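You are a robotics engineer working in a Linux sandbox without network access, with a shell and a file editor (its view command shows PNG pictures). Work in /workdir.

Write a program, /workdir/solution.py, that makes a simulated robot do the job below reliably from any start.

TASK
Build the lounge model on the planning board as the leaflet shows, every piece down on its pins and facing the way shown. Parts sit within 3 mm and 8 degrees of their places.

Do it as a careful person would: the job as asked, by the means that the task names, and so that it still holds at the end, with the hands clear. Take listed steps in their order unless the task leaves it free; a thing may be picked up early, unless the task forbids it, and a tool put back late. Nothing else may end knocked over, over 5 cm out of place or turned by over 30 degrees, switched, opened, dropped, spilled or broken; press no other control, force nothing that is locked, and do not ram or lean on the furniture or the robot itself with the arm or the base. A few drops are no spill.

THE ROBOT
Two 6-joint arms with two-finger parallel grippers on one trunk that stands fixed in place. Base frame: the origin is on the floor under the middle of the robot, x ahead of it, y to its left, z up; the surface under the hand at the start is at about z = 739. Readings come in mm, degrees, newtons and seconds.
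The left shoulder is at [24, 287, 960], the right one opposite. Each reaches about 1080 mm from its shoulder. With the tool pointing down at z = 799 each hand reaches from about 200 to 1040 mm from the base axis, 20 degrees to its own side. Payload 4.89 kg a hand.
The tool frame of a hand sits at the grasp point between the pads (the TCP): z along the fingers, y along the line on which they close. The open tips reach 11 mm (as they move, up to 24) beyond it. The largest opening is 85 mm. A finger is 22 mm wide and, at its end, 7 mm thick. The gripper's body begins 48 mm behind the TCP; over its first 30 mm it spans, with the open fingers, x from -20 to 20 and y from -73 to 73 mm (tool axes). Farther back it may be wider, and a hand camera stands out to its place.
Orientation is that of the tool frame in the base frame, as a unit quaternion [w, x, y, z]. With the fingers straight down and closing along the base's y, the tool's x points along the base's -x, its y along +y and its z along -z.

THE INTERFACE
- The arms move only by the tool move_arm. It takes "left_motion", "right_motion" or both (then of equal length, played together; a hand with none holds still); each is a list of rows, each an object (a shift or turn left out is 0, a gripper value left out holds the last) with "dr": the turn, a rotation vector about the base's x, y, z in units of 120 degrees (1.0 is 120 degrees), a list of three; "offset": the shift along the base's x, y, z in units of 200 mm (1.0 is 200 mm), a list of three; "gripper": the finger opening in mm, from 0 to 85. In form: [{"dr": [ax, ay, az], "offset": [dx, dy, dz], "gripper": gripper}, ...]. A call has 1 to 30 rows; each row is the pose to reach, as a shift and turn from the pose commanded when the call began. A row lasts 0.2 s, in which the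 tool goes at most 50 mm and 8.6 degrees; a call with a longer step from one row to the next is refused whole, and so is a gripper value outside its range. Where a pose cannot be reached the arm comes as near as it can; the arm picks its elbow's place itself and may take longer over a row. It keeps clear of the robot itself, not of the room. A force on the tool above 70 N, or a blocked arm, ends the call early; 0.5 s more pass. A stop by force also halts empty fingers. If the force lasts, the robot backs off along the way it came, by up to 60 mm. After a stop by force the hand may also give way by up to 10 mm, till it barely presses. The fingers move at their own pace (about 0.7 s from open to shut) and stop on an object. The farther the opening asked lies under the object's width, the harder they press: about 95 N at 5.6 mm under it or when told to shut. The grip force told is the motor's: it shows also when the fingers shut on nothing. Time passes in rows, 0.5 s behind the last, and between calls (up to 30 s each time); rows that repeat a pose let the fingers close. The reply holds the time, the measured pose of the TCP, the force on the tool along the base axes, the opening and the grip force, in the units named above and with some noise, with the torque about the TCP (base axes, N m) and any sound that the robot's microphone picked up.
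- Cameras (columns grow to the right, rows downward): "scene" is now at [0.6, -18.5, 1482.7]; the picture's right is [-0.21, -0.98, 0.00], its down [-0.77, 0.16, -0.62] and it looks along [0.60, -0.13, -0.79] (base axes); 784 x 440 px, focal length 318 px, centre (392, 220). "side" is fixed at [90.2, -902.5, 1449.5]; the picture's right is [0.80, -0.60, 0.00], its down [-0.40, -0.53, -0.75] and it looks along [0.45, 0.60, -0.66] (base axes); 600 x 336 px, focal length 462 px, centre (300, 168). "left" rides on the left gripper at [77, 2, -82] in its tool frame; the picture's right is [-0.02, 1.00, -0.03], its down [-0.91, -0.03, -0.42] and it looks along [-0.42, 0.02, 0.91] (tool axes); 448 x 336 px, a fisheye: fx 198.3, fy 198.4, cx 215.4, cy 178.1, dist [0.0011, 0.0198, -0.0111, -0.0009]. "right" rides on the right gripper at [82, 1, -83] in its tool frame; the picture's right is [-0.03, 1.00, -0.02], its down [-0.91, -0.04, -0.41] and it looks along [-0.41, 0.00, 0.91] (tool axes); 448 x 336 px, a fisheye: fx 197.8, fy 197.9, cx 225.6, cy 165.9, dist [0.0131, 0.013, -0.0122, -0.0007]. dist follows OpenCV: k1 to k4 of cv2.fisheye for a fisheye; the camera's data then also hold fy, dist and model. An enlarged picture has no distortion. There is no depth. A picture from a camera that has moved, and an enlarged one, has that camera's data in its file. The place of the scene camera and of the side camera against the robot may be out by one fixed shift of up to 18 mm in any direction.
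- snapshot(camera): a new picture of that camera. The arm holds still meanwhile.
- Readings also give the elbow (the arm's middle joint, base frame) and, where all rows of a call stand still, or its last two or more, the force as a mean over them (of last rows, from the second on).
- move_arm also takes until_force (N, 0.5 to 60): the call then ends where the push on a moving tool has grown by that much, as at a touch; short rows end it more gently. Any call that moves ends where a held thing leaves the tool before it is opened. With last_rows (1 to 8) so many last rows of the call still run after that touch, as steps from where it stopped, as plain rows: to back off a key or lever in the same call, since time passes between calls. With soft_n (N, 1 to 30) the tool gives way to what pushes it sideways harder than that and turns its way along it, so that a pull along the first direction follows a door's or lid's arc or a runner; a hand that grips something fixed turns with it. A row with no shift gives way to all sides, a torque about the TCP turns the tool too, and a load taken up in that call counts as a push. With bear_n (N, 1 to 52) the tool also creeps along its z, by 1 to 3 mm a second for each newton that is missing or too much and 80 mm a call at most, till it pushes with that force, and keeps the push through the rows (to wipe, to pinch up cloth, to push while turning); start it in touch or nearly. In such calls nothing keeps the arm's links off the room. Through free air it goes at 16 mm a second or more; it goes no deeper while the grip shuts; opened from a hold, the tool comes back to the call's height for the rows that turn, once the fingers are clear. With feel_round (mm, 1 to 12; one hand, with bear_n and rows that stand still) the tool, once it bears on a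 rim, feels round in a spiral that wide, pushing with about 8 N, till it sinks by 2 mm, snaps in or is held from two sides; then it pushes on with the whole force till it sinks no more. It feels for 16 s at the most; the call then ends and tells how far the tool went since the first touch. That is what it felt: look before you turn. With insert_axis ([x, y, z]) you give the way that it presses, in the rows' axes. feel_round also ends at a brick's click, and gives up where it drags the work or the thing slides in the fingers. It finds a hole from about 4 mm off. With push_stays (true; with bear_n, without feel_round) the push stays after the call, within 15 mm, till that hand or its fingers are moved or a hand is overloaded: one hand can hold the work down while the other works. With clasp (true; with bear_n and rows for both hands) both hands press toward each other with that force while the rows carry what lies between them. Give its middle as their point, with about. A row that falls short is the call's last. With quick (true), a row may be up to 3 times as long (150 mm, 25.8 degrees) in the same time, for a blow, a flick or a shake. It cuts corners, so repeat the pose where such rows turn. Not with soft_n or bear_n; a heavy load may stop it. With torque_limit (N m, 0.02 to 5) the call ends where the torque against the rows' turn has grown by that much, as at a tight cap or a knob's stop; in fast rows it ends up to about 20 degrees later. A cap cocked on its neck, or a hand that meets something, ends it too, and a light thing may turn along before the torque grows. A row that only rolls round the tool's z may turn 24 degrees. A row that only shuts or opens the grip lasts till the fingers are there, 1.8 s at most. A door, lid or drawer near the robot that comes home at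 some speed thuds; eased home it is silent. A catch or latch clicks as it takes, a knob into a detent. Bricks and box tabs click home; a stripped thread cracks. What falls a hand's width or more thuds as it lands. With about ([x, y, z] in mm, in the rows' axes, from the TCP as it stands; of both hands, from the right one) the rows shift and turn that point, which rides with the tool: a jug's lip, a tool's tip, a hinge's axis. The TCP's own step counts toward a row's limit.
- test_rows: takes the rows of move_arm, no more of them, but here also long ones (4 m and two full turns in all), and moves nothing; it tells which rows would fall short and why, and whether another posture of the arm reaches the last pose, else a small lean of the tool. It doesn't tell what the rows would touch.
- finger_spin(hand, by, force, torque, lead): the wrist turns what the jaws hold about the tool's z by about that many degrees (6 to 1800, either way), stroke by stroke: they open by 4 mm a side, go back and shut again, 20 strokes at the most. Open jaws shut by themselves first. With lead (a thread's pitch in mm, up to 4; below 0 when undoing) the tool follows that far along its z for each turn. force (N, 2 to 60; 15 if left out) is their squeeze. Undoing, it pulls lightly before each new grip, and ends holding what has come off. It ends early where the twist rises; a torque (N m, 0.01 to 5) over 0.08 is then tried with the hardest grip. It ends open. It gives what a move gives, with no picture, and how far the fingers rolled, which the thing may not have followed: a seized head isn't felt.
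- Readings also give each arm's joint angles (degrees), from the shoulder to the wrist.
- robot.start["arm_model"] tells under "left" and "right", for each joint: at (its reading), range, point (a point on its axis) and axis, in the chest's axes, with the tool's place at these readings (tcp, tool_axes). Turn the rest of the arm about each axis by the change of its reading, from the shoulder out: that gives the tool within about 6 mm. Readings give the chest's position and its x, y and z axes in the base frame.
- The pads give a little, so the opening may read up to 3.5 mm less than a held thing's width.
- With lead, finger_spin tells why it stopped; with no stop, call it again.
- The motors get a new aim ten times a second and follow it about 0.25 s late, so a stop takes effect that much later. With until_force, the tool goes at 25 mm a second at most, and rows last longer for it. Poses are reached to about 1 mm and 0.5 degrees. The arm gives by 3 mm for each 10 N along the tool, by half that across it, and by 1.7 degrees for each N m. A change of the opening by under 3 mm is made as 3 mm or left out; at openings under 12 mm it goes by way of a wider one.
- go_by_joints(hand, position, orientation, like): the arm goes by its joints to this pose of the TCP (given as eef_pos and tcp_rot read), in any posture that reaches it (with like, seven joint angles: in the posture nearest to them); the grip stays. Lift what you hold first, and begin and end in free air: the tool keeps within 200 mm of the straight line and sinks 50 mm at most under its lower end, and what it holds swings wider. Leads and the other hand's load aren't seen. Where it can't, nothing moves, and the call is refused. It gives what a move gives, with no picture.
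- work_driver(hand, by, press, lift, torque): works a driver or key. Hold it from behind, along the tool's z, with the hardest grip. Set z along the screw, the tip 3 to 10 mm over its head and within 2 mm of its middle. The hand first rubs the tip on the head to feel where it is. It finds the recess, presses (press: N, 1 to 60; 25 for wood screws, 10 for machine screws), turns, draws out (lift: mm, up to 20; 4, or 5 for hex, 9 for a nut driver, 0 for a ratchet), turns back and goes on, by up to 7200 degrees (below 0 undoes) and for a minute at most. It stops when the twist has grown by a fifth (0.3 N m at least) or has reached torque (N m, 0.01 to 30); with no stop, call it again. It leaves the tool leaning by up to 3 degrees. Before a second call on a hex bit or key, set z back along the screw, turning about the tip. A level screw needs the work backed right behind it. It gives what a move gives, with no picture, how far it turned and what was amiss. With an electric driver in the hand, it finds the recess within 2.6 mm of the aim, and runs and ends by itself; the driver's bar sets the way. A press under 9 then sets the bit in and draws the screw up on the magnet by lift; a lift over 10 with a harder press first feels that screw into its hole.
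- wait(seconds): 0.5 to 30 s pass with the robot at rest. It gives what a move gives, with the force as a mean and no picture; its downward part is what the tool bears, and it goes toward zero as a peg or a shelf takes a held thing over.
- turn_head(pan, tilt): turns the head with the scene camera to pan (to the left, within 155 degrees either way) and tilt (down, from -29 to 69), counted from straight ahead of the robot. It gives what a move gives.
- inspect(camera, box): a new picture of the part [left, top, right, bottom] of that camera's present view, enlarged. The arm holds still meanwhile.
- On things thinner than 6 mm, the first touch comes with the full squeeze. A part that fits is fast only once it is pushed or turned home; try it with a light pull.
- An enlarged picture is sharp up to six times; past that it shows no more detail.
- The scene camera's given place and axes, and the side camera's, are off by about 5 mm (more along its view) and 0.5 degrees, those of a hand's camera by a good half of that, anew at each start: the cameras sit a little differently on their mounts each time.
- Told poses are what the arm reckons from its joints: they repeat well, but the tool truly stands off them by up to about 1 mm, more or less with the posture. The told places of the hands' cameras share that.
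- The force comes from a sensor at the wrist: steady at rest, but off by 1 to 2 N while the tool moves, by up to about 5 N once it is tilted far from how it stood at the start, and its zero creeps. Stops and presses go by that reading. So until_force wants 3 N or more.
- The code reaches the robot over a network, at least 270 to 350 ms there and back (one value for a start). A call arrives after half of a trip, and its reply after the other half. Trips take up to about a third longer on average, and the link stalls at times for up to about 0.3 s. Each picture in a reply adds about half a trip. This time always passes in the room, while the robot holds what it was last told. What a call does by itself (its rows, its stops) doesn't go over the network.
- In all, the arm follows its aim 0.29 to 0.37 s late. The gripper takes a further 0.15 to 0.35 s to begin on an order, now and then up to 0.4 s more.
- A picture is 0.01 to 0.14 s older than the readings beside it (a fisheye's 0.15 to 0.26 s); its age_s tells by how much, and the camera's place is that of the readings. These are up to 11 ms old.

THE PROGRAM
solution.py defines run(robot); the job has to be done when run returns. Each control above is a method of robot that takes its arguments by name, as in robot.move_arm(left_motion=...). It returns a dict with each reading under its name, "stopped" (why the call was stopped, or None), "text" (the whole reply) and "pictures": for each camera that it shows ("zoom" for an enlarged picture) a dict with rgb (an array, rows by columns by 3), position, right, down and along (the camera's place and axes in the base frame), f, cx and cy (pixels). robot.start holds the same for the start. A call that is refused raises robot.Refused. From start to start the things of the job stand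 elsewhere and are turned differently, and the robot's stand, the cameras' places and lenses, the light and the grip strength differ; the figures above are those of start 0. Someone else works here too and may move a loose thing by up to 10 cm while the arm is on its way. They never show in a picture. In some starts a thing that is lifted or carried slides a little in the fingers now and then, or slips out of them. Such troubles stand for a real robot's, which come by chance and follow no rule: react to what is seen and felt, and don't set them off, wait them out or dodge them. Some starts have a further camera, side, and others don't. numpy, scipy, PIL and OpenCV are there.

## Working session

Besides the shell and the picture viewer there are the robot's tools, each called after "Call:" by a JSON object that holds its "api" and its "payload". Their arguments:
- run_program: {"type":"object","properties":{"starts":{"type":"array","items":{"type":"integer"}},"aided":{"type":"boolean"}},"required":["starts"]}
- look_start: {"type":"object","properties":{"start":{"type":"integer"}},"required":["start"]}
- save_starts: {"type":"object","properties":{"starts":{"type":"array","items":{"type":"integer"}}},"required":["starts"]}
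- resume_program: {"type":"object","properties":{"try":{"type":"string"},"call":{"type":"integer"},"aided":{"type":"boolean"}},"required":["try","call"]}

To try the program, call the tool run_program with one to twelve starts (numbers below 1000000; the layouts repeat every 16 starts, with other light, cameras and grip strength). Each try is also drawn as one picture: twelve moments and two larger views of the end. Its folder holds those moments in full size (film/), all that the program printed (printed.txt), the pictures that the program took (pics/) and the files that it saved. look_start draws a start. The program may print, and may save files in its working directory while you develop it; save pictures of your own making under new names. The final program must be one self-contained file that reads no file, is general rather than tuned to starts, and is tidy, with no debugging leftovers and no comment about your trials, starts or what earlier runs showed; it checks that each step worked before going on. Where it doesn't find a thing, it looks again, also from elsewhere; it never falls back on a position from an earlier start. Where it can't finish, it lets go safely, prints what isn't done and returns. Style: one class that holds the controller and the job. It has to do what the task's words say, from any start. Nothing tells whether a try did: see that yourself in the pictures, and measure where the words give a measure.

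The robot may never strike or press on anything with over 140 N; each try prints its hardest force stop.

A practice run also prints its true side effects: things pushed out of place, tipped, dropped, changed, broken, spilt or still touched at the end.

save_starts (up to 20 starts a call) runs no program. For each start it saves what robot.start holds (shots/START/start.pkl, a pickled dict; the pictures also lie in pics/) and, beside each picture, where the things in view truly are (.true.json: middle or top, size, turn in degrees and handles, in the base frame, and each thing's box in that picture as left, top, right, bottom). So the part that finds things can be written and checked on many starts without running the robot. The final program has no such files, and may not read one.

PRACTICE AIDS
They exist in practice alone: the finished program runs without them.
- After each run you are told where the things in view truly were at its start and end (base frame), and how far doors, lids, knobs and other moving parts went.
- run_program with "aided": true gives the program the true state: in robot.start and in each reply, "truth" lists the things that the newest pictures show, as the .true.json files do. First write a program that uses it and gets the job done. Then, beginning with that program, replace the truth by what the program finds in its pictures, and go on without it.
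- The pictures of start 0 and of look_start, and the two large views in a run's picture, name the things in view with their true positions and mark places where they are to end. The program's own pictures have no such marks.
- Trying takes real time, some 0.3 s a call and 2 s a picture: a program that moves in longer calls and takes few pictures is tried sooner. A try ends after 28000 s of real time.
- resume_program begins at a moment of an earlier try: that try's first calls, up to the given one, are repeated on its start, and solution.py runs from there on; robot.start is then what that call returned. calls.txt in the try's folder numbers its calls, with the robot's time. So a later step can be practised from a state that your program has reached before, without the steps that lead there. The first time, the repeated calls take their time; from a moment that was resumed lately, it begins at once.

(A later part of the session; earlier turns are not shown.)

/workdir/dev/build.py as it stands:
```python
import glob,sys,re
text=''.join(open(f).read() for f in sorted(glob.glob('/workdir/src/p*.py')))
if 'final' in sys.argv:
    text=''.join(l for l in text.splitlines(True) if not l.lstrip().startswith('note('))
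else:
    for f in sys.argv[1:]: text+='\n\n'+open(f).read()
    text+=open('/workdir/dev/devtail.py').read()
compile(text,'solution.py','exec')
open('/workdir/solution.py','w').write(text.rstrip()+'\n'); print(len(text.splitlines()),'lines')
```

```bash
cd /workdir; cat src/p8_job.py
```

```text
# --------------------------------------------------------------------------- the job

CLOSE_SEARCH, WIDE_SEARCH = 30, 120  # radii around a spot
MOST_TRIES = 24  # searches and carries for one step of the leaflet
FIRM_GRIP = 25  # newtons
NUDGES = np.array([(0, 0), (1.5, 0), (-1.5, 0), (0, 1.5), (0, -1.5)])  # tried in turn where a piece misses its pins


class LoungeBuilder:
    """The robot's controller and the job. A step that fails raises RuntimeError."""

    def __init__(self, robot):
        self.robot = robot
        self.readings = robot.start
        self.chance = np.random.default_rng(0)
        self.lenses = {}
        self.mounts = {camera: np.eye(4) for camera in ("scene", *SIDES)}
        self.arms = []
        for name, side in SIDES.items():
            shoulder = np.add(robot.start["chest position"], robot.start["arm_model"][name]["point"][0])
            self.arms.append(Record(name=name, side=side, shoulder=shoulder, held=None, aim=np.eye(4),
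                                    home=shoulder + (350, side * 40, 260)))
        self.table, self.board = TABLE_MIDDLE[2], np.eye(4)  # till they are measured
        self.scale = self.kit = self.plate = None
        self.cloud = self.room = self.bare = self.plate_skin = np.zeros((0, 3))
        self.steps = list(range(len(PLAN)))  # those of the leaflet that are still to do
        self.loose = []  # pieces with their poses in the base frame
        self.built = []  # pieces with their places in the board's frame
        self.unsure = None  # the piece that may not be where it is believed to be
        self.in_doubt = False  # whether what is built has to be looked over
        self.mishaps = []  # the arms and their aims when the present step went wrong

    # ----- controller

    def reading(self, arm, what):
        return np.asarray(self.readings[f"{arm.name}_{what}"], float)

    def opening(self, arm):
        return float(self.reading(arm, "grip_width"))

    def tool(self, arm):
        turn = Rotation.from_quat(np.roll(self.reading(arm, "tcp_rot"), -1))
        return make_pose(self.reading(arm, "eef_pos"), turn.as_rotvec(degrees=True))

    def follow(self, arm, poses, opening=None, **options):
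        """Runs the tool through the poses. Returns why it was stopped, or None."""
        fingers = {} if opening is None else {"gripper": float(np.clip(opening, 0, FULL_OPENING))}
        for part in np.array_split(poses, -(-len(poses) // 30)):
            start = self.tool(arm)
            rows = [{"offset": ((pose - start)[:3, 3] / 200).tolist(),
                     "dr": (turn_between(start, pose) / 120).tolist(), **fingers} for pose in part]
            self.readings = self.robot.move_arm(**{f"{arm.name}_motion": rows}, **options)
            stopped = self.readings["stopped"]
            if piece := arm.held:
                piece.pose = self.tool(arm) @ arm.grip
                if self.opening(arm) < arm.asked + 1.2 or "left the tool" in str(stopped):
                    arm.held = None
                    raise RuntimeError(f"the {piece.kind.name} slipped out of the fingers")
            if stopped:
                return stopped
        return None

    def move(self, arm, *stops, step=40, opening=None):
        """Moves through free air by way of the stops, and comes to rest at the last."""
        stops = [self.tool(arm), *stops]
        poses = [pose for start, end in zip(stops, stops[1:]) for pose in glide(arm, start, end, step)]
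        stopped = self.follow(arm, poses + poses[-1:], opening)
        if stopped:
            raise RuntimeError(f"the {arm.name} arm was stopped: {stopped}")
        if np.linalg.norm((self.tool(arm) - stops[-1])[:3, 3]) > 8:
            raise RuntimeError(f"the {arm.name} arm fell short")

    def feel(self, arm, pose, force, step):
        """Moves slowly toward the pose. Tells whether the tool met something on the way."""
        return bool(self.follow(arm, glide(arm, self.tool(arm), pose, step), until_force=force))

    def rise(self, arm, height):
        self.move(arm, moved(self.tool(arm), height * Z), step=15)

    def set_fingers(self, arm, opening):
        self.follow(arm, [self.tool(arm)] * 3, opening)

    def travel(self, arm, pose, opening=None):
        """Goes round everything to a pose in free air, once the other arm is out of the way."""
        for other in self.arms:
            if other is not arm:
                self.park(other)
        arm.aim, width = pose, max(self.opening(arm), opening or 0)
        self.move(arm, *plan_route(arm, self.tool(arm), pose, width, self.scene(arm.held)), opening=opening)

    def park(self, arm):
        if np.linalg.norm(self.tool(arm)[:3, 3] - arm.home) > 20:
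            arm.aim = tool_pose(arm, arm.home, -Z, 0)
            self.move(arm, *plan_route(arm, self.tool(arm), arm.aim, self.opening(arm), self.scene(arm.held)))

    def attempt(self, action, *arguments):
        """Tells whether the action went through."""
        try:
            action(*arguments)
        except (RuntimeError, ValueError, cv2.error, self.robot.Refused) as trouble:
            print(f"Setback: {trouble}.")
            note("TROUBLE", trouble)
            self.mishaps += [(arm, arm.aim) for arm in self.arms]
            return False
        return True

    # ----- cameras

    def picture(self, camera, box):
        view = make_view(self.robot.inspect(camera=camera, box=box)["pictures"]["zoom"])
        view.camera, view.pose = camera, view.told @ self.mounts[camera]
        view.screens = [hand_screen(self.tool(arm), self.opening(arm)) for arm in self.arms if arm.name == camera]
        return view

    def look(self, arm, point, radius):
        """An enlarged view of a point's surroundings from that hand."""
        way = apply(np.linalg.inv(self.tool(arm) @ arm.eye @ self.mounts[arm.name]), point)
        return self.picture(arm.name, zoom_box(self.lenses[arm.name], way, min(radius / np.linalg.norm(way), 0.66)))

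    def overview(self):
        """The whole table from the head, pieced together from enlarged pictures."""
        size = np.array(self.lenses["scene"]["rgb"].shape[1::-1] * 2)
        return stitch([self.picture("scene", (size * (left, top, left + 0.34, top + 0.34)).round().tolist())
                       for top in (0.17, 0.49) for left in (0.01, 0.33, 0.65)])

    def vantage(self, arm, target, offset, roll=0):
        """The tool's pose with the camera at this offset from the target and looking at it. Where that
        is out of reach or near an obstacle, the camera swings round toward the robot."""
        distance = np.linalg.norm(offset)
        for _ in range(40):
            pose = tool_pose(arm, target + offset, -offset, roll) @ make_pose(turn=10 * Y) @ make_pose(-arm.eye[:3, 3])
            if reach_to_spare(arm, pose) > 5 and arm_clearance(self.room, arm, pose, FULL_OPENING) > 40:
                return pose
            offset = offset + 25 * unit(arm.home + 80 * Z - target - offset)
            offset = unit(offset) * max(distance, np.linalg.norm(offset))
        raise RuntimeError("there is no room for the camera")

    def views_around(self, spot, radius):
        """Views of a spot's surroundings from one side, from above and from the other side."""
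        arm = min(self.arms, key=lambda arm: np.linalg.norm(arm.shoulder - spot))
        views = []
        for slant, swing in ((0.65, -80), (0.1, 0), (0.65, 80)):
            way = sight_line(arm, spot, slant, swing + self.chance.uniform(-25, 25))
            self.travel(arm, self.vantage(arm, spot, (240 + radius / 2) * way))
            views.append(self.look(arm, spot, radius))
        return views

    # ----- what is where

    def model(self, without=None):
        """The board with all that is built on it, as one body."""
        return self.plate + [part for piece in self.built if piece is not without for part in piece.solids], self.board

    def neighbours(self, point, without, distance=160):
        """The model and the loose pieces within this distance of a point, but for one piece, as bodies."""
        near = [piece for piece in self.loose if np.linalg.norm(middle_of(piece) - point) < distance]
        return [self.model(without)] + [(piece.kind.solids, piece.pose) for piece in near if piece is not without]

    def scene(self, without=None):
        """All that a hand has to keep clear of. A step's first mishap is put down to chance."""
        things = [apply(piece.pose, piece.kind.skin) for piece in self.loose if piece is not without]
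        things += [apply(self.board @ piece.place, piece.kind.skin) for piece in self.built]
        things.append(apply(self.board, self.plate_skin))
        return Record(table=self.table, things=np.concatenate(things), room=self.room,
                      mishaps=self.mishaps[len(self.arms):])

    def still_to_build(self):
        return [PLAN[step][0] for step in self.steps]

    def places(self):
        """The poses on the board, all alike, that the leaflet gives for the next piece."""
        name, place, turn, _ = PLAN[self.steps[0]]
        return same_poses(self.kit[name], make_pose(np.multiply(place, self.scale), turn * Z))

    def stands(self, pose):
        """Whether a piece in this pose stands upright on the table."""
        return angle_between(pose[:3, 2], Z) < 8 and abs(pose[2, 3] - self.table) < 3.5

    def headroom(self, piece, pose):
        """How far the piece is lifted from this pose to be well above the things beside it."""
        near = within(self.scene(piece).things, apply(pose, piece.kind.middle), piece.kind.radius + 15)
        return max(near[:, 2].max(initial=0) + THING_MARGIN - apply(pose, piece.kind.points)[:, 2].min(), 50)

    def free_spots(self, piece, count):
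        """Places on the bare table, roomy and handy for both arms, where the piece can be set down."""
        scene = self.scene(piece)
        grid = pixel_grid((20, 35)).reshape(-1, 2) * 25 + TABLE_MIDDLE[:2] - (300, 425)
        bare = np.unique(np.rint(self.bare[:, :2] / 10), axis=0) * 10
        radius = piece.kind.radius + 25
        grid = grid[KDTree(bare).query_ball_point(grid, radius, return_length=True) > 0.9 * np.pi * (radius / 10) ** 2]
        gaps = KDTree(np.r_[scene.things, scene.room][:, :2]).query(grid)[0] - piece.kind.radius
        merits = np.minimum(gaps, 70) - 0.15 * np.linalg.norm(grid - TABLE_MIDDLE[:2] + (120, 0), axis=1)
        spots = []
        for spot, gap in zip(grid[np.argsort(-merits)], gaps[np.argsort(-merits)]):
            if gap > 10 and len(spots) < count and all(np.linalg.norm(spot - other[:2]) > 200 for other in spots):
                spots.append(np.r_[spot, self.table])
        return spots

    def stops(self, piece, rests):
        """Poses for setting the piece down, resting in one of these ways."""
        poses = [make_pose(spot, turn * Z) for spot in self.free_spots(piece, 3) for turn in range(0, 360, 30)]
        return [pose @ moved(rest, apply(rest, piece.kind.middle) * (-1, -1, 0)) for pose in poses for rest in rests]

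    # ----- getting to know the work

    def open_eyes(self):
        """Takes the hands out of the way and turns the head to the table."""
        for arm in self.arms:
            self.move(arm, moved(self.tool(arm), (arm.home[2] - self.tool(arm)[2, 3]) * Z),
                      tool_pose(arm, arm.home, -Z, 0), opening=FULL_OPENING)
        self.robot.turn_head(pan=0, tilt=50)
        for camera in self.mounts:
            self.lenses[camera] = self.robot.snapshot(camera=camera)["pictures"][camera]
        for arm in self.arms:
            arm.eye = np.linalg.inv(self.tool(arm)) @ make_view(self.lenses[arm.name]).told

    def map_room(self):
        """Finds what stands up from the table, by pictures from high above it."""
        points = []
        for arm in self.arms:
            for target, offset in (((-170, 620, 60), (-130, -170, 540)), ((220, 580, 120), (-360, -150, 500)),
                                   ((250, 130, 120), (-380, 120, 500))):
                target = TABLE_MIDDLE + np.multiply(target, (1, arm.side, 1))
                pose = self.vantage(arm, target, np.multiply(offset, (1, arm.side, 1)))
                views = []
                for aside in (0 * X, 70 * arm.side * pose[:3, 1], 60 * pose[:3, 0]):
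                    self.move(arm, moved(pose, aside))
                    views.append(self.look(arm, target + aside, 400))
                points.append(stereo_points(views))
            self.move(arm, tool_pose(arm, arm.home, -Z, 0))
        points = np.concatenate(points)
        return points[(np.abs(points - TABLE_MIDDLE - 150 * X) < (600, 1000, 450)).all(1)]

    def table_views(self):
        """Views of the table's middle, first from the head and then from each hand."""
        yield self.overview()
        for arm in self.arms:
            self.travel(arm, self.vantage(arm, TABLE_MIDDLE, np.array([-250, arm.side * 100, 550])))
            yield self.look(arm, TABLE_MIDDLE, 450)

    def board_views(self):
        """Views of the board from the head, and with each hand from all round it."""
        self.withdraw()
        yield self.overview()
        middle = self.board[:3, 3]
        for arm in self.arms:
            for distance, slant, swing, roll in ((420, 0.2, 0, 0), (350, 0.7, 70, 90), (250, 0.25, 0, 160),
                                                 (260, 0.8, 0, 0), (350, 0.7, -70, -90), (240, 0.25, 0, -100)):
                self.travel(arm, self.vantage(arm, middle, distance * sight_line(arm, middle, slant, swing), roll))
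                yield self.look(arm, middle, 220)

    def measure_board(self):
        """Finds the board, and from it the table's level, the kit's scale and the true places of the cameras."""
        plate = make_board(1)[:3]
        for view in self.table_views():
            match, guess = find_board(view, TABLE_MIDDLE + BOARD_THICKNESS * Z, 450,
                                      np.arange(0, 360, 2.5), np.arange(0.85, 1.18, 0.025))
            if match > 0.6:
                break
        else:
            raise RuntimeError("the planning board is not to be seen")
        _, guess = trace_board(view, plate, guess)
        self.adopt_board(guess)
        lines = []
        for view in self.board_views():
            _, pose = find_board(view, guess[:3, 3], 70, heading(guess) + np.linspace(-3, 3, 5),
                                 scale_of(guess) * np.arange(0.86, 1.15, 0.015))
            lines.append(trace_board(view, plate, pose)[0])
        board, self.mounts, supports = calibrate(lines, plate, guess)
        self.adopt_board(board)
        note("board", self.board[:3, 3], heading(board), self.table, self.scale * 340, np.array(supports), match)
        if min(supports) < 0.5:
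            raise RuntimeError("the views of the planning board do not agree")

    def adopt_board(self, pose):
        self.scale = scale_of(pose)
        self.board = make_pose(pose[:3, 3], heading(pose) * Z)
        self.table = pose[2, 3] - BOARD_THICKNESS * self.scale
< truncated lines 279-388 >
...views_around(self.board[:3, 3], 200)
        self.track_board(views[1])
        bases = [PLAN[piece.step][3] for piece in self.built]
        for piece in self.built:
            if piece.step not in bases and not self.still_sits(piece, views):
                self.built = [other for other in self.built if other is not piece]
                self.steps, self.unsure = sorted([*self.steps, piece.step]), piece
                raise RuntimeError(f"the {piece.kind.name} is no longer in its place")
        self.in_doubt = False

    # ----- handling a piece

    def check_piece(self, arm, piece, reach):
        """Takes a close look at a loose piece and corrects what is known of it."""
        kind, middle = piece.kind, middle_of(piece)
        around = self.neighbours(middle, piece)
        view = self.look(arm, middle, 1.2 * kind.radius + reach + 10)
        _, pose = likeness(cropped(view, middle, 1.8 * kind.radius + reach + 10, 1.2), kind, piece.pose, reach, around)
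        twins = [twin for twin in kind.twins if twin is not kind and twin.name in self.still_to_build()]
        seen = examine(view, [kind, *twins], pose, around, piece.lead)
        note("look", kind.name, (seen.pose - piece.pose)[:2, 3], turn_between(piece.pose, seen.pose)[2], seen.quality, piece.lead, seen.lead)
        if seen.quality < min(piece.quality, FAIR_MATCH) - 0.07:
            raise RuntimeError(f"the {kind.name} is not where it was")
        piece.kind, piece.pose, piece.lead = seen.kind, seen.pose, seen.lead

    def take_hold(self, arm, piece, grasp):
        """Closes the fingers that stand beside the piece. They set it square between them."""
        for squeeze in (6, 10):
            arm.asked = max(grasp.width - squeeze, 0)
            self.set_fingers(arm, arm.asked)
            if self.reading(arm, "grasp_force") > FIRM_GRIP:
                break
        note("grip", self.opening(arm), grasp.width, self.reading(arm, "grasp_force"), (np.linalg.inv(self.tool(arm)) @ piece.pose @ grasp.pose)[:3, 3])
        if not -4 < self.opening(arm) - grasp.width < 3:
            self.set_fingers(arm, max(self.opening(arm), grasp.width) + 2 * FINGER_PLAY)
            raise RuntimeError(f"the fingers did not get hold of the {piece.kind.name}")
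        miss = np.linalg.inv(self.tool(arm)) @ piece.pose @ grasp.pose
        squared = make_pose(miss[:3, 3] * (1, 0, 1), turn_between(np.eye(4), miss) * Y)
        arm.held, arm.width, arm.grip = piece, self.opening(arm), squared @ np.linalg.inv(grasp.pose)

    def pick_up(self, piece, carry):
        """Takes the piece as planned. Returns False if it lies otherwise than the plan assumed."""
        arm, grasp, kind = carry.arm, carry.grasp, piece.kind
        piece.pose = piece.origin = carry.start

        def tool_at(height):
            tool = piece.pose @ grasp.pose
            return moved(tool, height * unit(Z - tool[2, 1] * tool[:3, 1]))

        opening = grasp.width + 2 * FINGER_PLAY
        tips = apply(tool_at(0), [(x, 0, tip_reach(opening)) for x in (-11, 11)])[:, 2].min()
        just_above = min(apply(piece.pose, kind.points)[:, 2].max() + 8 - tips, 50)
        self.travel(arm, tool_at(80), opening)
        self.check_piece(arm, piece, 20)
        if (piece.kind is not kind or np.linalg.norm((piece.pose - carry.start)[:3, 3]) > 5
                or np.linalg.norm(turn_between(piece.pose, carry.start)) > 6):
            return False
        self.move(arm, tool_at(just_above), step=20)
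        self.check_piece(arm, piece, 6)
        if piece.kind is not kind or np.linalg.norm(turn_between(piece.pose, carry.start)) > 12:
            self.move(arm, moved(self.tool(arm), (80 - just_above) * Z), step=20)
            return False
        if self.feel(arm, tool_at(0), 5, 4):
            raise RuntimeError(f"the fingers met something beside the {kind.name}")
        self.take_hold(arm, piece, grasp)
        self.rise(arm, self.headroom(piece, piece.pose) + 10)
        return True

    def sight_held(self, arm):
        """The held piece's pose as the hand's camera shows it; it may have slid down in the fingers."""
        piece, pads = arm.held, self.tool(arm) @ make_pose(12 * Z)
        view = self.look(arm, middle_of(piece), 1.2 * piece.kind.radius + 14)
        level = unit(cross(pads[:3, 1], -Z))
        setting = dict(around=self.neighbours(middle_of(piece), piece), spacing=1.5,
                       axes=np.array([level, pads[:3, 1], cross(level, pads[:3, 1])]).T)
        solids = resized(piece.kind.solids, 1, np.linalg.inv(pads) @ piece.pose)
        slides = ((-1, 0, 1), (-0.7, 0, 0.7), np.arange(-3, 14, 0.5), 0, range(-12, 13, 3), 0)
        fit = fit_pose([view], solids, sweep_pose(view, solids, pads, slides, **setting), (1.5, 1),
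                       (0.2, 0.5, 2, 0, 3, 0), **setting)
        note("held", (fit.pose - pads)[:3, 3] @ setting["axes"], turn_between(pads, fit.pose) @ pads[:3, 1], fit.support)
        if fit.support < 0.35:
            raise RuntimeError(f"the {piece.kind.name} has turned in the fingers")
        return fit.pose @ np.linalg.inv(pads) @ piece.pose

    def let_go(self, arm):
        """Opens the fingers a little and draws the hand away upward."""
        arm.held.pose, arm.held = self.tool(arm) @ arm.grip, None
        self.set_fingers(arm, arm.width + 2 * FINGER_PLAY)
        self.rise(arm, 70)

    def set_down(self, arm, pose):
        """Puts the held piece on the table."""
        piece, tool = arm.held, pose @ np.linalg.inv(arm.grip)
        self.travel(arm, moved(tool, 60 * Z))
        if not self.feel(arm, moved(tool, 6 * Z), 5, 5):
            self.feel(arm, moved(tool, -5 * Z), 4, 1.5)
        self.let_go(arm)
        piece.pose = pose

    def drag(self, piece):
        """Slides a piece out from where the fingers cannot get round it."""
        carry = plan_drag(self.arms, piece, self.scene(piece))
        note("drag", (carry.end - carry.start)[:2, 3], carry.cost)
        if not np.isfinite(carry.cost):
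            raise RuntimeError(f"the {piece.kind.name} cannot be reached")
        arm, touch = carry.arm, carry.start @ carry.grasp.pose
        self.travel(arm, moved(touch, 60 * Z), 0)
        if self.feel(arm, moved(touch, 5 * Z), 5, 5) or self.feel(arm, moved(touch, -6 * Z), 3, 1):
            end = moved(self.tool(arm), (carry.end - carry.start)[:3, 3])
            self.follow(arm, glide(arm, self.tool(arm), end, 2), bear_n=4, soft_n=4)
        self.rise(arm, 70)

    def push_home(self, arm, place, nudge):
        """Lowers the held piece onto its pins at this place of the board, aiming off by the nudge
        along the tool's axes. Tells whether it went all the way down."""
        piece, depth = arm.held, arm.held.kind.depth
        hover = self.headroom(piece, self.board @ place)

        def tool_at(height):
            axes = (self.board @ place @ np.linalg.inv(arm.grip))[:3, :2].T
            pose = moved(self.board @ place, height * Z + nudge @ unit(axes * (1, 1, 0)))
            return canted(arm, pose @ np.linalg.inv(arm.grip), pose[:3, 3])

        def height(pose):
            return (pose - self.board @ place)[2, 3]

        self.travel(arm, tool_at(hover))
        view = self.look(arm, (self.board @ place)[:3, 3] + 30 * self.tool(arm)[:3, 0], 120)
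        self.track_board(view, [([solid("hand", piece.kind.points)], piece.pose)])
        touched = self.feel(arm, tool_at(depth + 3), 6, 5) or self.feel(arm, tool_at(-6), 8, 2)
        if touched and abs(height(piece.pose)) < 1.2:
            note("pushed", nudge, height(piece.pose))
            return True
        if touched and height(piece.pose) < depth:
            note("stuck", height(piece.pose))
            touched = self.feel(arm, moved(self.tool(arm), -(height(piece.pose) + 14) * Z), 15, 2)
        note("pushed", nudge, height(piece.pose), (np.linalg.inv(tool_at(0)) @ self.tool(arm))[:3, 3], self.reading(arm, "wrist_force") @ self.tool(arm)[:3, :3], touched)
        if touched and height(seen := self.sight_held(arm)) < 3 and angle_between(seen[:3, 2], Z) < 10:
            return True
        self.rise(arm, hover - height(piece.pose))
        return False

    def leave_in_place(self, arm, place):
        """Lets go of the piece that sits on its pins, and makes sure that it stays there."""
        piece = arm.held
        self.let_go(arm)
        view = self.look(arm, middle_of(piece), 100)
        self.track_board(view, [(piece.kind.solids, self.board @ place)])
        piece.pose = self.board @ place
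        fit = fit_pose([view], piece.kind.solids, piece.pose, (3, 1.5, 1), (9, 9, 0, 0, 0, 0), [self.model()])
        note("placed", piece.kind.name, (fit.pose - piece.pose)[:2, 3], fit.support)
        if np.linalg.norm((fit.pose - piece.pose)[:3, 3]) > 2 or fit.support < 0.4:
            raise RuntimeError(f"the {piece.kind.name} does not seem to sit in its place")
        self.add_to_model(piece)

    def add_to_model(self, piece):
        piece.place = self.places()[0]
        piece.solids, piece.step = resized(piece.kind.solids, 1, piece.place), self.steps.pop(0)
        self.loose = [other for other in self.loose if other is not piece]
        self.built.append(piece)
        self.in_doubt |= not self.steps
        self.mishaps = []

    # ----- the leaflet's steps

    def candidates(self, kind):
        """The loose pieces of a kind. If there is none but a twin too many, the least sure twin is taken for it."""
        twins = [piece for piece in self.loose if piece.kind.family == kind.family]
        if self.shortage(kind) <= 0 and not any(piece.kind is kind for piece in twins):
            piece = min(twins, key=lambda piece: piece.lead)
            piece.kind, piece.lead = kind, 0.0
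        return [piece for piece in twins if piece.kind is kind]

    def plan(self, piece, goals, rests):
        """The first leg of a piece's way to one of the goals; it may be set down between in these rests."""
        return plan_carry(self.arms, grasps_of(piece.kind), same_poses(piece.kind, piece.pose), goals,
                          self.stops(piece, rests) if rests else [], self.scene(piece))

    def clear_away(self, piece):
        """Does one carry toward standing a fallen or hemmed-in piece on a free spot."""
        carry = self.plan(piece, self.stops(piece, piece.kind.rests[:1]), piece.kind.rests[1:])
        note("CLEAR", piece.kind.name, middle_of(piece), "tilt", angle_between(piece.pose[:3, 2], Z), angle_between(carry.end[:3, 2], Z), carry.arm.name, carry.cost, "contact", carry.grasp.contact, "lean", angle_between((carry.start @ carry.grasp.pose)[:3, 2], -Z), angle_between((carry.end @ carry.grasp.pose)[:3, 2], -Z))
        self.unsure = piece
        if not np.isfinite(carry.cost):
            self.drag(piece)
        elif self.pick_up(piece, carry):
            self.set_down(carry.arm, carry.end)
        else:
            self.unsure = None

    def advance(self):
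        """Does one carry toward the next step of the leaflet, or searches for the piece that it needs."""
        kind = self.kit[self.still_to_build()[0]]
        if not self.candidates(kind):
            self.unsure = Record(kind=kind, pose=self.board)
            return self.find()
        if fallen := [piece for piece in self.loose if not self.stands(piece.pose)]:
            return self.clear_away(fallen[0])
        goals = [self.board @ place for place in self.places()]
        piece, carry = min(((piece, self.plan(piece, goals, [])) for piece in self.candidates(kind)),
                           key=lambda pair: min(pair[1].cost, pair[1].least + REGRIP_COST))
        if carry.cost > carry.least + REGRIP_COST:
            carry = self.plan(piece, goals, kind.rests[:1])
        note("PLAN", self.steps[0], kind.name, piece.pose[:2, 3], carry.arm.name, carry.cost, carry.last, "w", carry.grasp.width, "contact", carry.grasp.contact, "lean", angle_between((carry.start @ carry.grasp.pose)[:3, 2], -Z))
        if not np.isfinite(carry.cost):
            return self.clear_away(piece)
        self.unsure = piece
        if self.pick_up(piece, carry):
            if carry.last:
                self.fit_in(carry.arm, np.linalg.inv(self.board) @ carry.end)
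            else:
                self.set_down(carry.arm, carry.end)
        self.unsure = None
        return None

    def awkwardness(self, arm, pose, scene):
        """How awkward it is to hold the held piece in this pose."""
        return holding_costs([arm], [Record(pose=np.linalg.inv(arm.grip), width=arm.width)], pose, scene).item()

    def fit_in(self, arm, place):
        """Tries the held piece on its pins till it goes down. The table top does not show which
        way its holes lie, so it is tried crosswise too."""
        piece, places = arm.held, [place]
        if piece.kind.name == "table top":
            others = same_poses(piece.kind, place @ make_pose(turn=90 * Z))
            costs = [self.awkwardness(arm, self.board @ other, self.scene(piece)) for other in others]
            if min(costs) < 2 * REGRIP_COST:
                places.append(others[np.argmin(costs)])
        for nudge, place in itertools.product(NUDGES, places):
            if self.push_home(arm, place, nudge):
                return self.leave_in_place(arm, place)
        self.in_doubt = True
        raise RuntimeError(f"the {piece.kind.name} does not go down on its pins")

    def put_aside(self, arm):
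        """Sets the held piece down on a free spot."""
        piece = arm.held
        upward = (self.tool(arm) @ arm.grip)[2, :3]
        stops = self.stops(piece, [max(piece.kind.rests, key=lambda rest: rest[2, :3] @ upward)])
        scene = self.scene(piece)
        self.set_down(arm, min(stops, key=lambda stop: self.awkwardness(arm, stop, scene), default=piece.origin))

    def withdraw(self):
        """Puts down what the hands hold and takes them away from the work."""
        for arm in self.arms:
            if self.tool(arm)[2, 3] < self.table + 110:
                self.rise(arm, 60)
            if arm.held:
                self.put_aside(arm)
            self.park(arm)

    def build(self):
        if not (self.attempt(self.survey) or self.attempt(self.survey)):
            return
        tries = Counter()
        while (self.steps or self.in_doubt) and tries[len(self.steps)] < MOST_TRIES:
            tries[len(self.steps)] += 1
            self.attempt(self.find if self.unsure else self.look_over if self.in_doubt else self.advance)

    def run(self):
        try:
            self.build()
        except LookupError as loss:
            print(f"Giving up: {loss}.")
        if not self.attempt(self.withdraw):
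            self.attempt(self.withdraw)
        note("built", len(self.built))
        left = self.still_to_build() + ["a last look at the model"] * self.in_doubt
        print(f"Not done: {', '.join(left)}." if left else "The lounge is built.")


def run(robot):
    LoungeBuilder(robot).run()
```

```bash
cd /workdir/dev; python3 build.py final; cd ..; wc -l solution.py; grep -n "note(" solution.py; awk 'length>120' solution.py | wc -l; sed -n 278,390p src/p8_job.py
```

```text
1799 lines
1799 solution.py
0
        self.table = pose[2, 3] - BOARD_THICKNESS * self.scale
        self.plate, self.kit = make_board(self.scale), make_kit(self.scale)
        skin = skin_of(self.plate, 5)
        self.plate_skin = skin[skin[:, 2] > -BOARD_THICKNESS / 2]

    def track_board(self, view, around=()):
        """Follows the board, which lies loose, through a small shift."""
        solids, pose = self.model()
        pose = sweep_pose(view, solids, pose, (range(-10, 11), range(-10, 11), 0, 0, 0, 0), around, spacing=3)
        fit = fit_pose([view], solids, pose, (4, 2, 1), around=around, spacing=3)
        note("track board", (fit.pose - self.board)[:2, 3], heading(fit.pose) - heading(self.board), fit.support)
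        if fit.support < 0.4:
            raise RuntimeError("the board is not where it was")
        self.board = fit.pose

    def scan(self):
        """Takes an overview and finds the board in it. Returns it with its specks that are no known piece."""
        self.withdraw()
        view = self.overview()
        _, pose = find_board(view, self.board[:3, 3], 200, heading(self.board) + np.arange(-60, 61, 2), [self.scale])
        self.board = make_pose(pose[:3, 3], heading(pose) * Z)
        self.track_board(view)
        self.bare, specks = scan_table(view, self.table, self.neighbours(TABLE_MIDDLE, self.unsure, np.inf))
        return view, specks

    def shortage(self, kind):
        """How many more pieces of this kind and of its twins are needed than are known."""
        return (sum(self.kit[name].family == kind.family for name in self.still_to_build())
                - sum(piece.kind.family == kind.family for piece in self.loose))

    def take_stock(self, piece):
        """Enters a piece among the loose ones; it is no part of the room."""
        self.loose.append(piece)
        self.cloud = self.cloud[KDTree(self.scene().things).query(self.cloud, distance_upper_bound=25)[0] > 22]
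        self.room = columns_under(self.cloud, self.table)
        note("found", piece.kind.name, piece.pose[:3, 3], heading(piece.pose), piece.quality, piece.lead)

    def survey(self):
        self.open_eyes()
        self.cloud = self.map_room()
        self.room = columns_under(self.cloud, TABLE_MIDDLE[2] + 40)
        self.measure_board()
        view, specks = self.scan()
        for piece in find_pieces(view, self.kit, specks, self.table, [self.model()]):
            if self.shortage(piece.kind) > 0:
                self.take_stock(piece)

    # ----- finding a lost piece

    def spots_for(self, lost):
        """Where to search, and how widely: where the piece was last, where the overview shows
        something like it, and then all over the table."""
        view, specks = self.scan()
        last = middle_of(lost)
        below = np.r_[last[:2], self.table + BOARD_THICKNESS]
        yield last, CLOSE_SEARCH
        yield below, WIDE_SEARCH
        hints = [guesses(view, lost.kind, point, self.table, CLOSE_SEARCH, lost.kind.rests)[0]
                 for point, stuffs in specks if lost.kind.solids[0].stuff in stuffs or "wood" in stuffs]
        for _, pose in sorted(hints, key=lambda hint: -hint[0])[:2]:
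            yield apply(pose, lost.kind.middle), CLOSE_SEARCH
        shifts = sorted(itertools.product(range(-8, 9), range(-8, 9), [0]), key=np.linalg.norm)
        for spot in below + 1.4 * WIDE_SEARCH * np.array(shifts):
            if (np.abs(spot - TABLE_MIDDLE) < (400, 750, 100)).all():
                yield spot, WIDE_SEARCH

    def search(self, lost, spot, radius):
        """The best match for the lost piece near a spot; a fair one from afar is looked at closely."""
        views = self.views_around(spot, radius + lost.kind.radius + 10)
        seen = hunt(views, lost, spot, radius, self.neighbours(spot, lost, radius + 140), self.table)
        note("search", lost.kind.name, spot, radius, middle_of(seen) - self.table * Z, "tilt", angle_between(seen.pose[:3, 2], Z), "q", seen.quality)
        if radius > CLOSE_SEARCH and seen.quality > 0.3:
            return self.search(seen, middle_of(seen), CLOSE_SEARCH)
        return seen

    def find(self):
        """Finds the unsure piece anew; the longer that takes, the poorer a match will do. The piece
        may turn out to sit in the next place of the model."""
        lost, matches = self.unsure, []
        self.loose = [piece for piece in self.loose if piece is not lost]
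        for spot, radius in self.spots_for(lost):
            matches.append(self.search(lost, spot, radius))
            piece = max(matches, key=lambda match: match.quality)
            if piece.quality > np.interp(len(matches), (2, 10), (FAIR_MATCH, POOR_MATCH)):
                break
        else:
            raise LookupError(f"the {lost.kind.name} is nowhere to be found")
        self.unsure = None
        if self.stands(piece.pose):
            piece.pose = make_pose([*middle_of(piece)[:2], self.table], heading(piece.pose) * Z)
        else:
            piece.lead = 1.0  # which way it faces is looked into once it stands
        self.take_stock(piece)
        if piece.kind.name == self.still_to_build()[0] and sits(piece, self.board @ self.places()[0]):
            self.add_to_model(piece)

    def still_sits(self, piece, views):
        """Whether these views, or else closer ones, show a built piece in its place."""
        def in_place(seen):
            note("audit", piece.step, piece.kind.name, (seen.pose - piece.pose)[:3, 3], turn_between(piece.pose, seen.pose), seen.quality)
            return seen.quality > POOR_MATCH and sits(seen, piece.pose)

        piece.pose = self.board @ piece.place
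        around = self.neighbours(middle_of(piece), piece)
        return (in_place(settle(views, piece.kind, piece.pose, (4, 2), around, self.table))
                or in_place(self.search(piece, middle_of(piece), CLOSE_SEARCH)))

    def look_over(self):
        """Makes sure that all that is built is still in place. A piece that carries another one is, if that is."""
        self.scan()
        views = self.views_around(self.board[:3, 3], 200)
        self.track_board(views[1])
        bases = [PLAN[piece.step][3] for piece in self.built]
```

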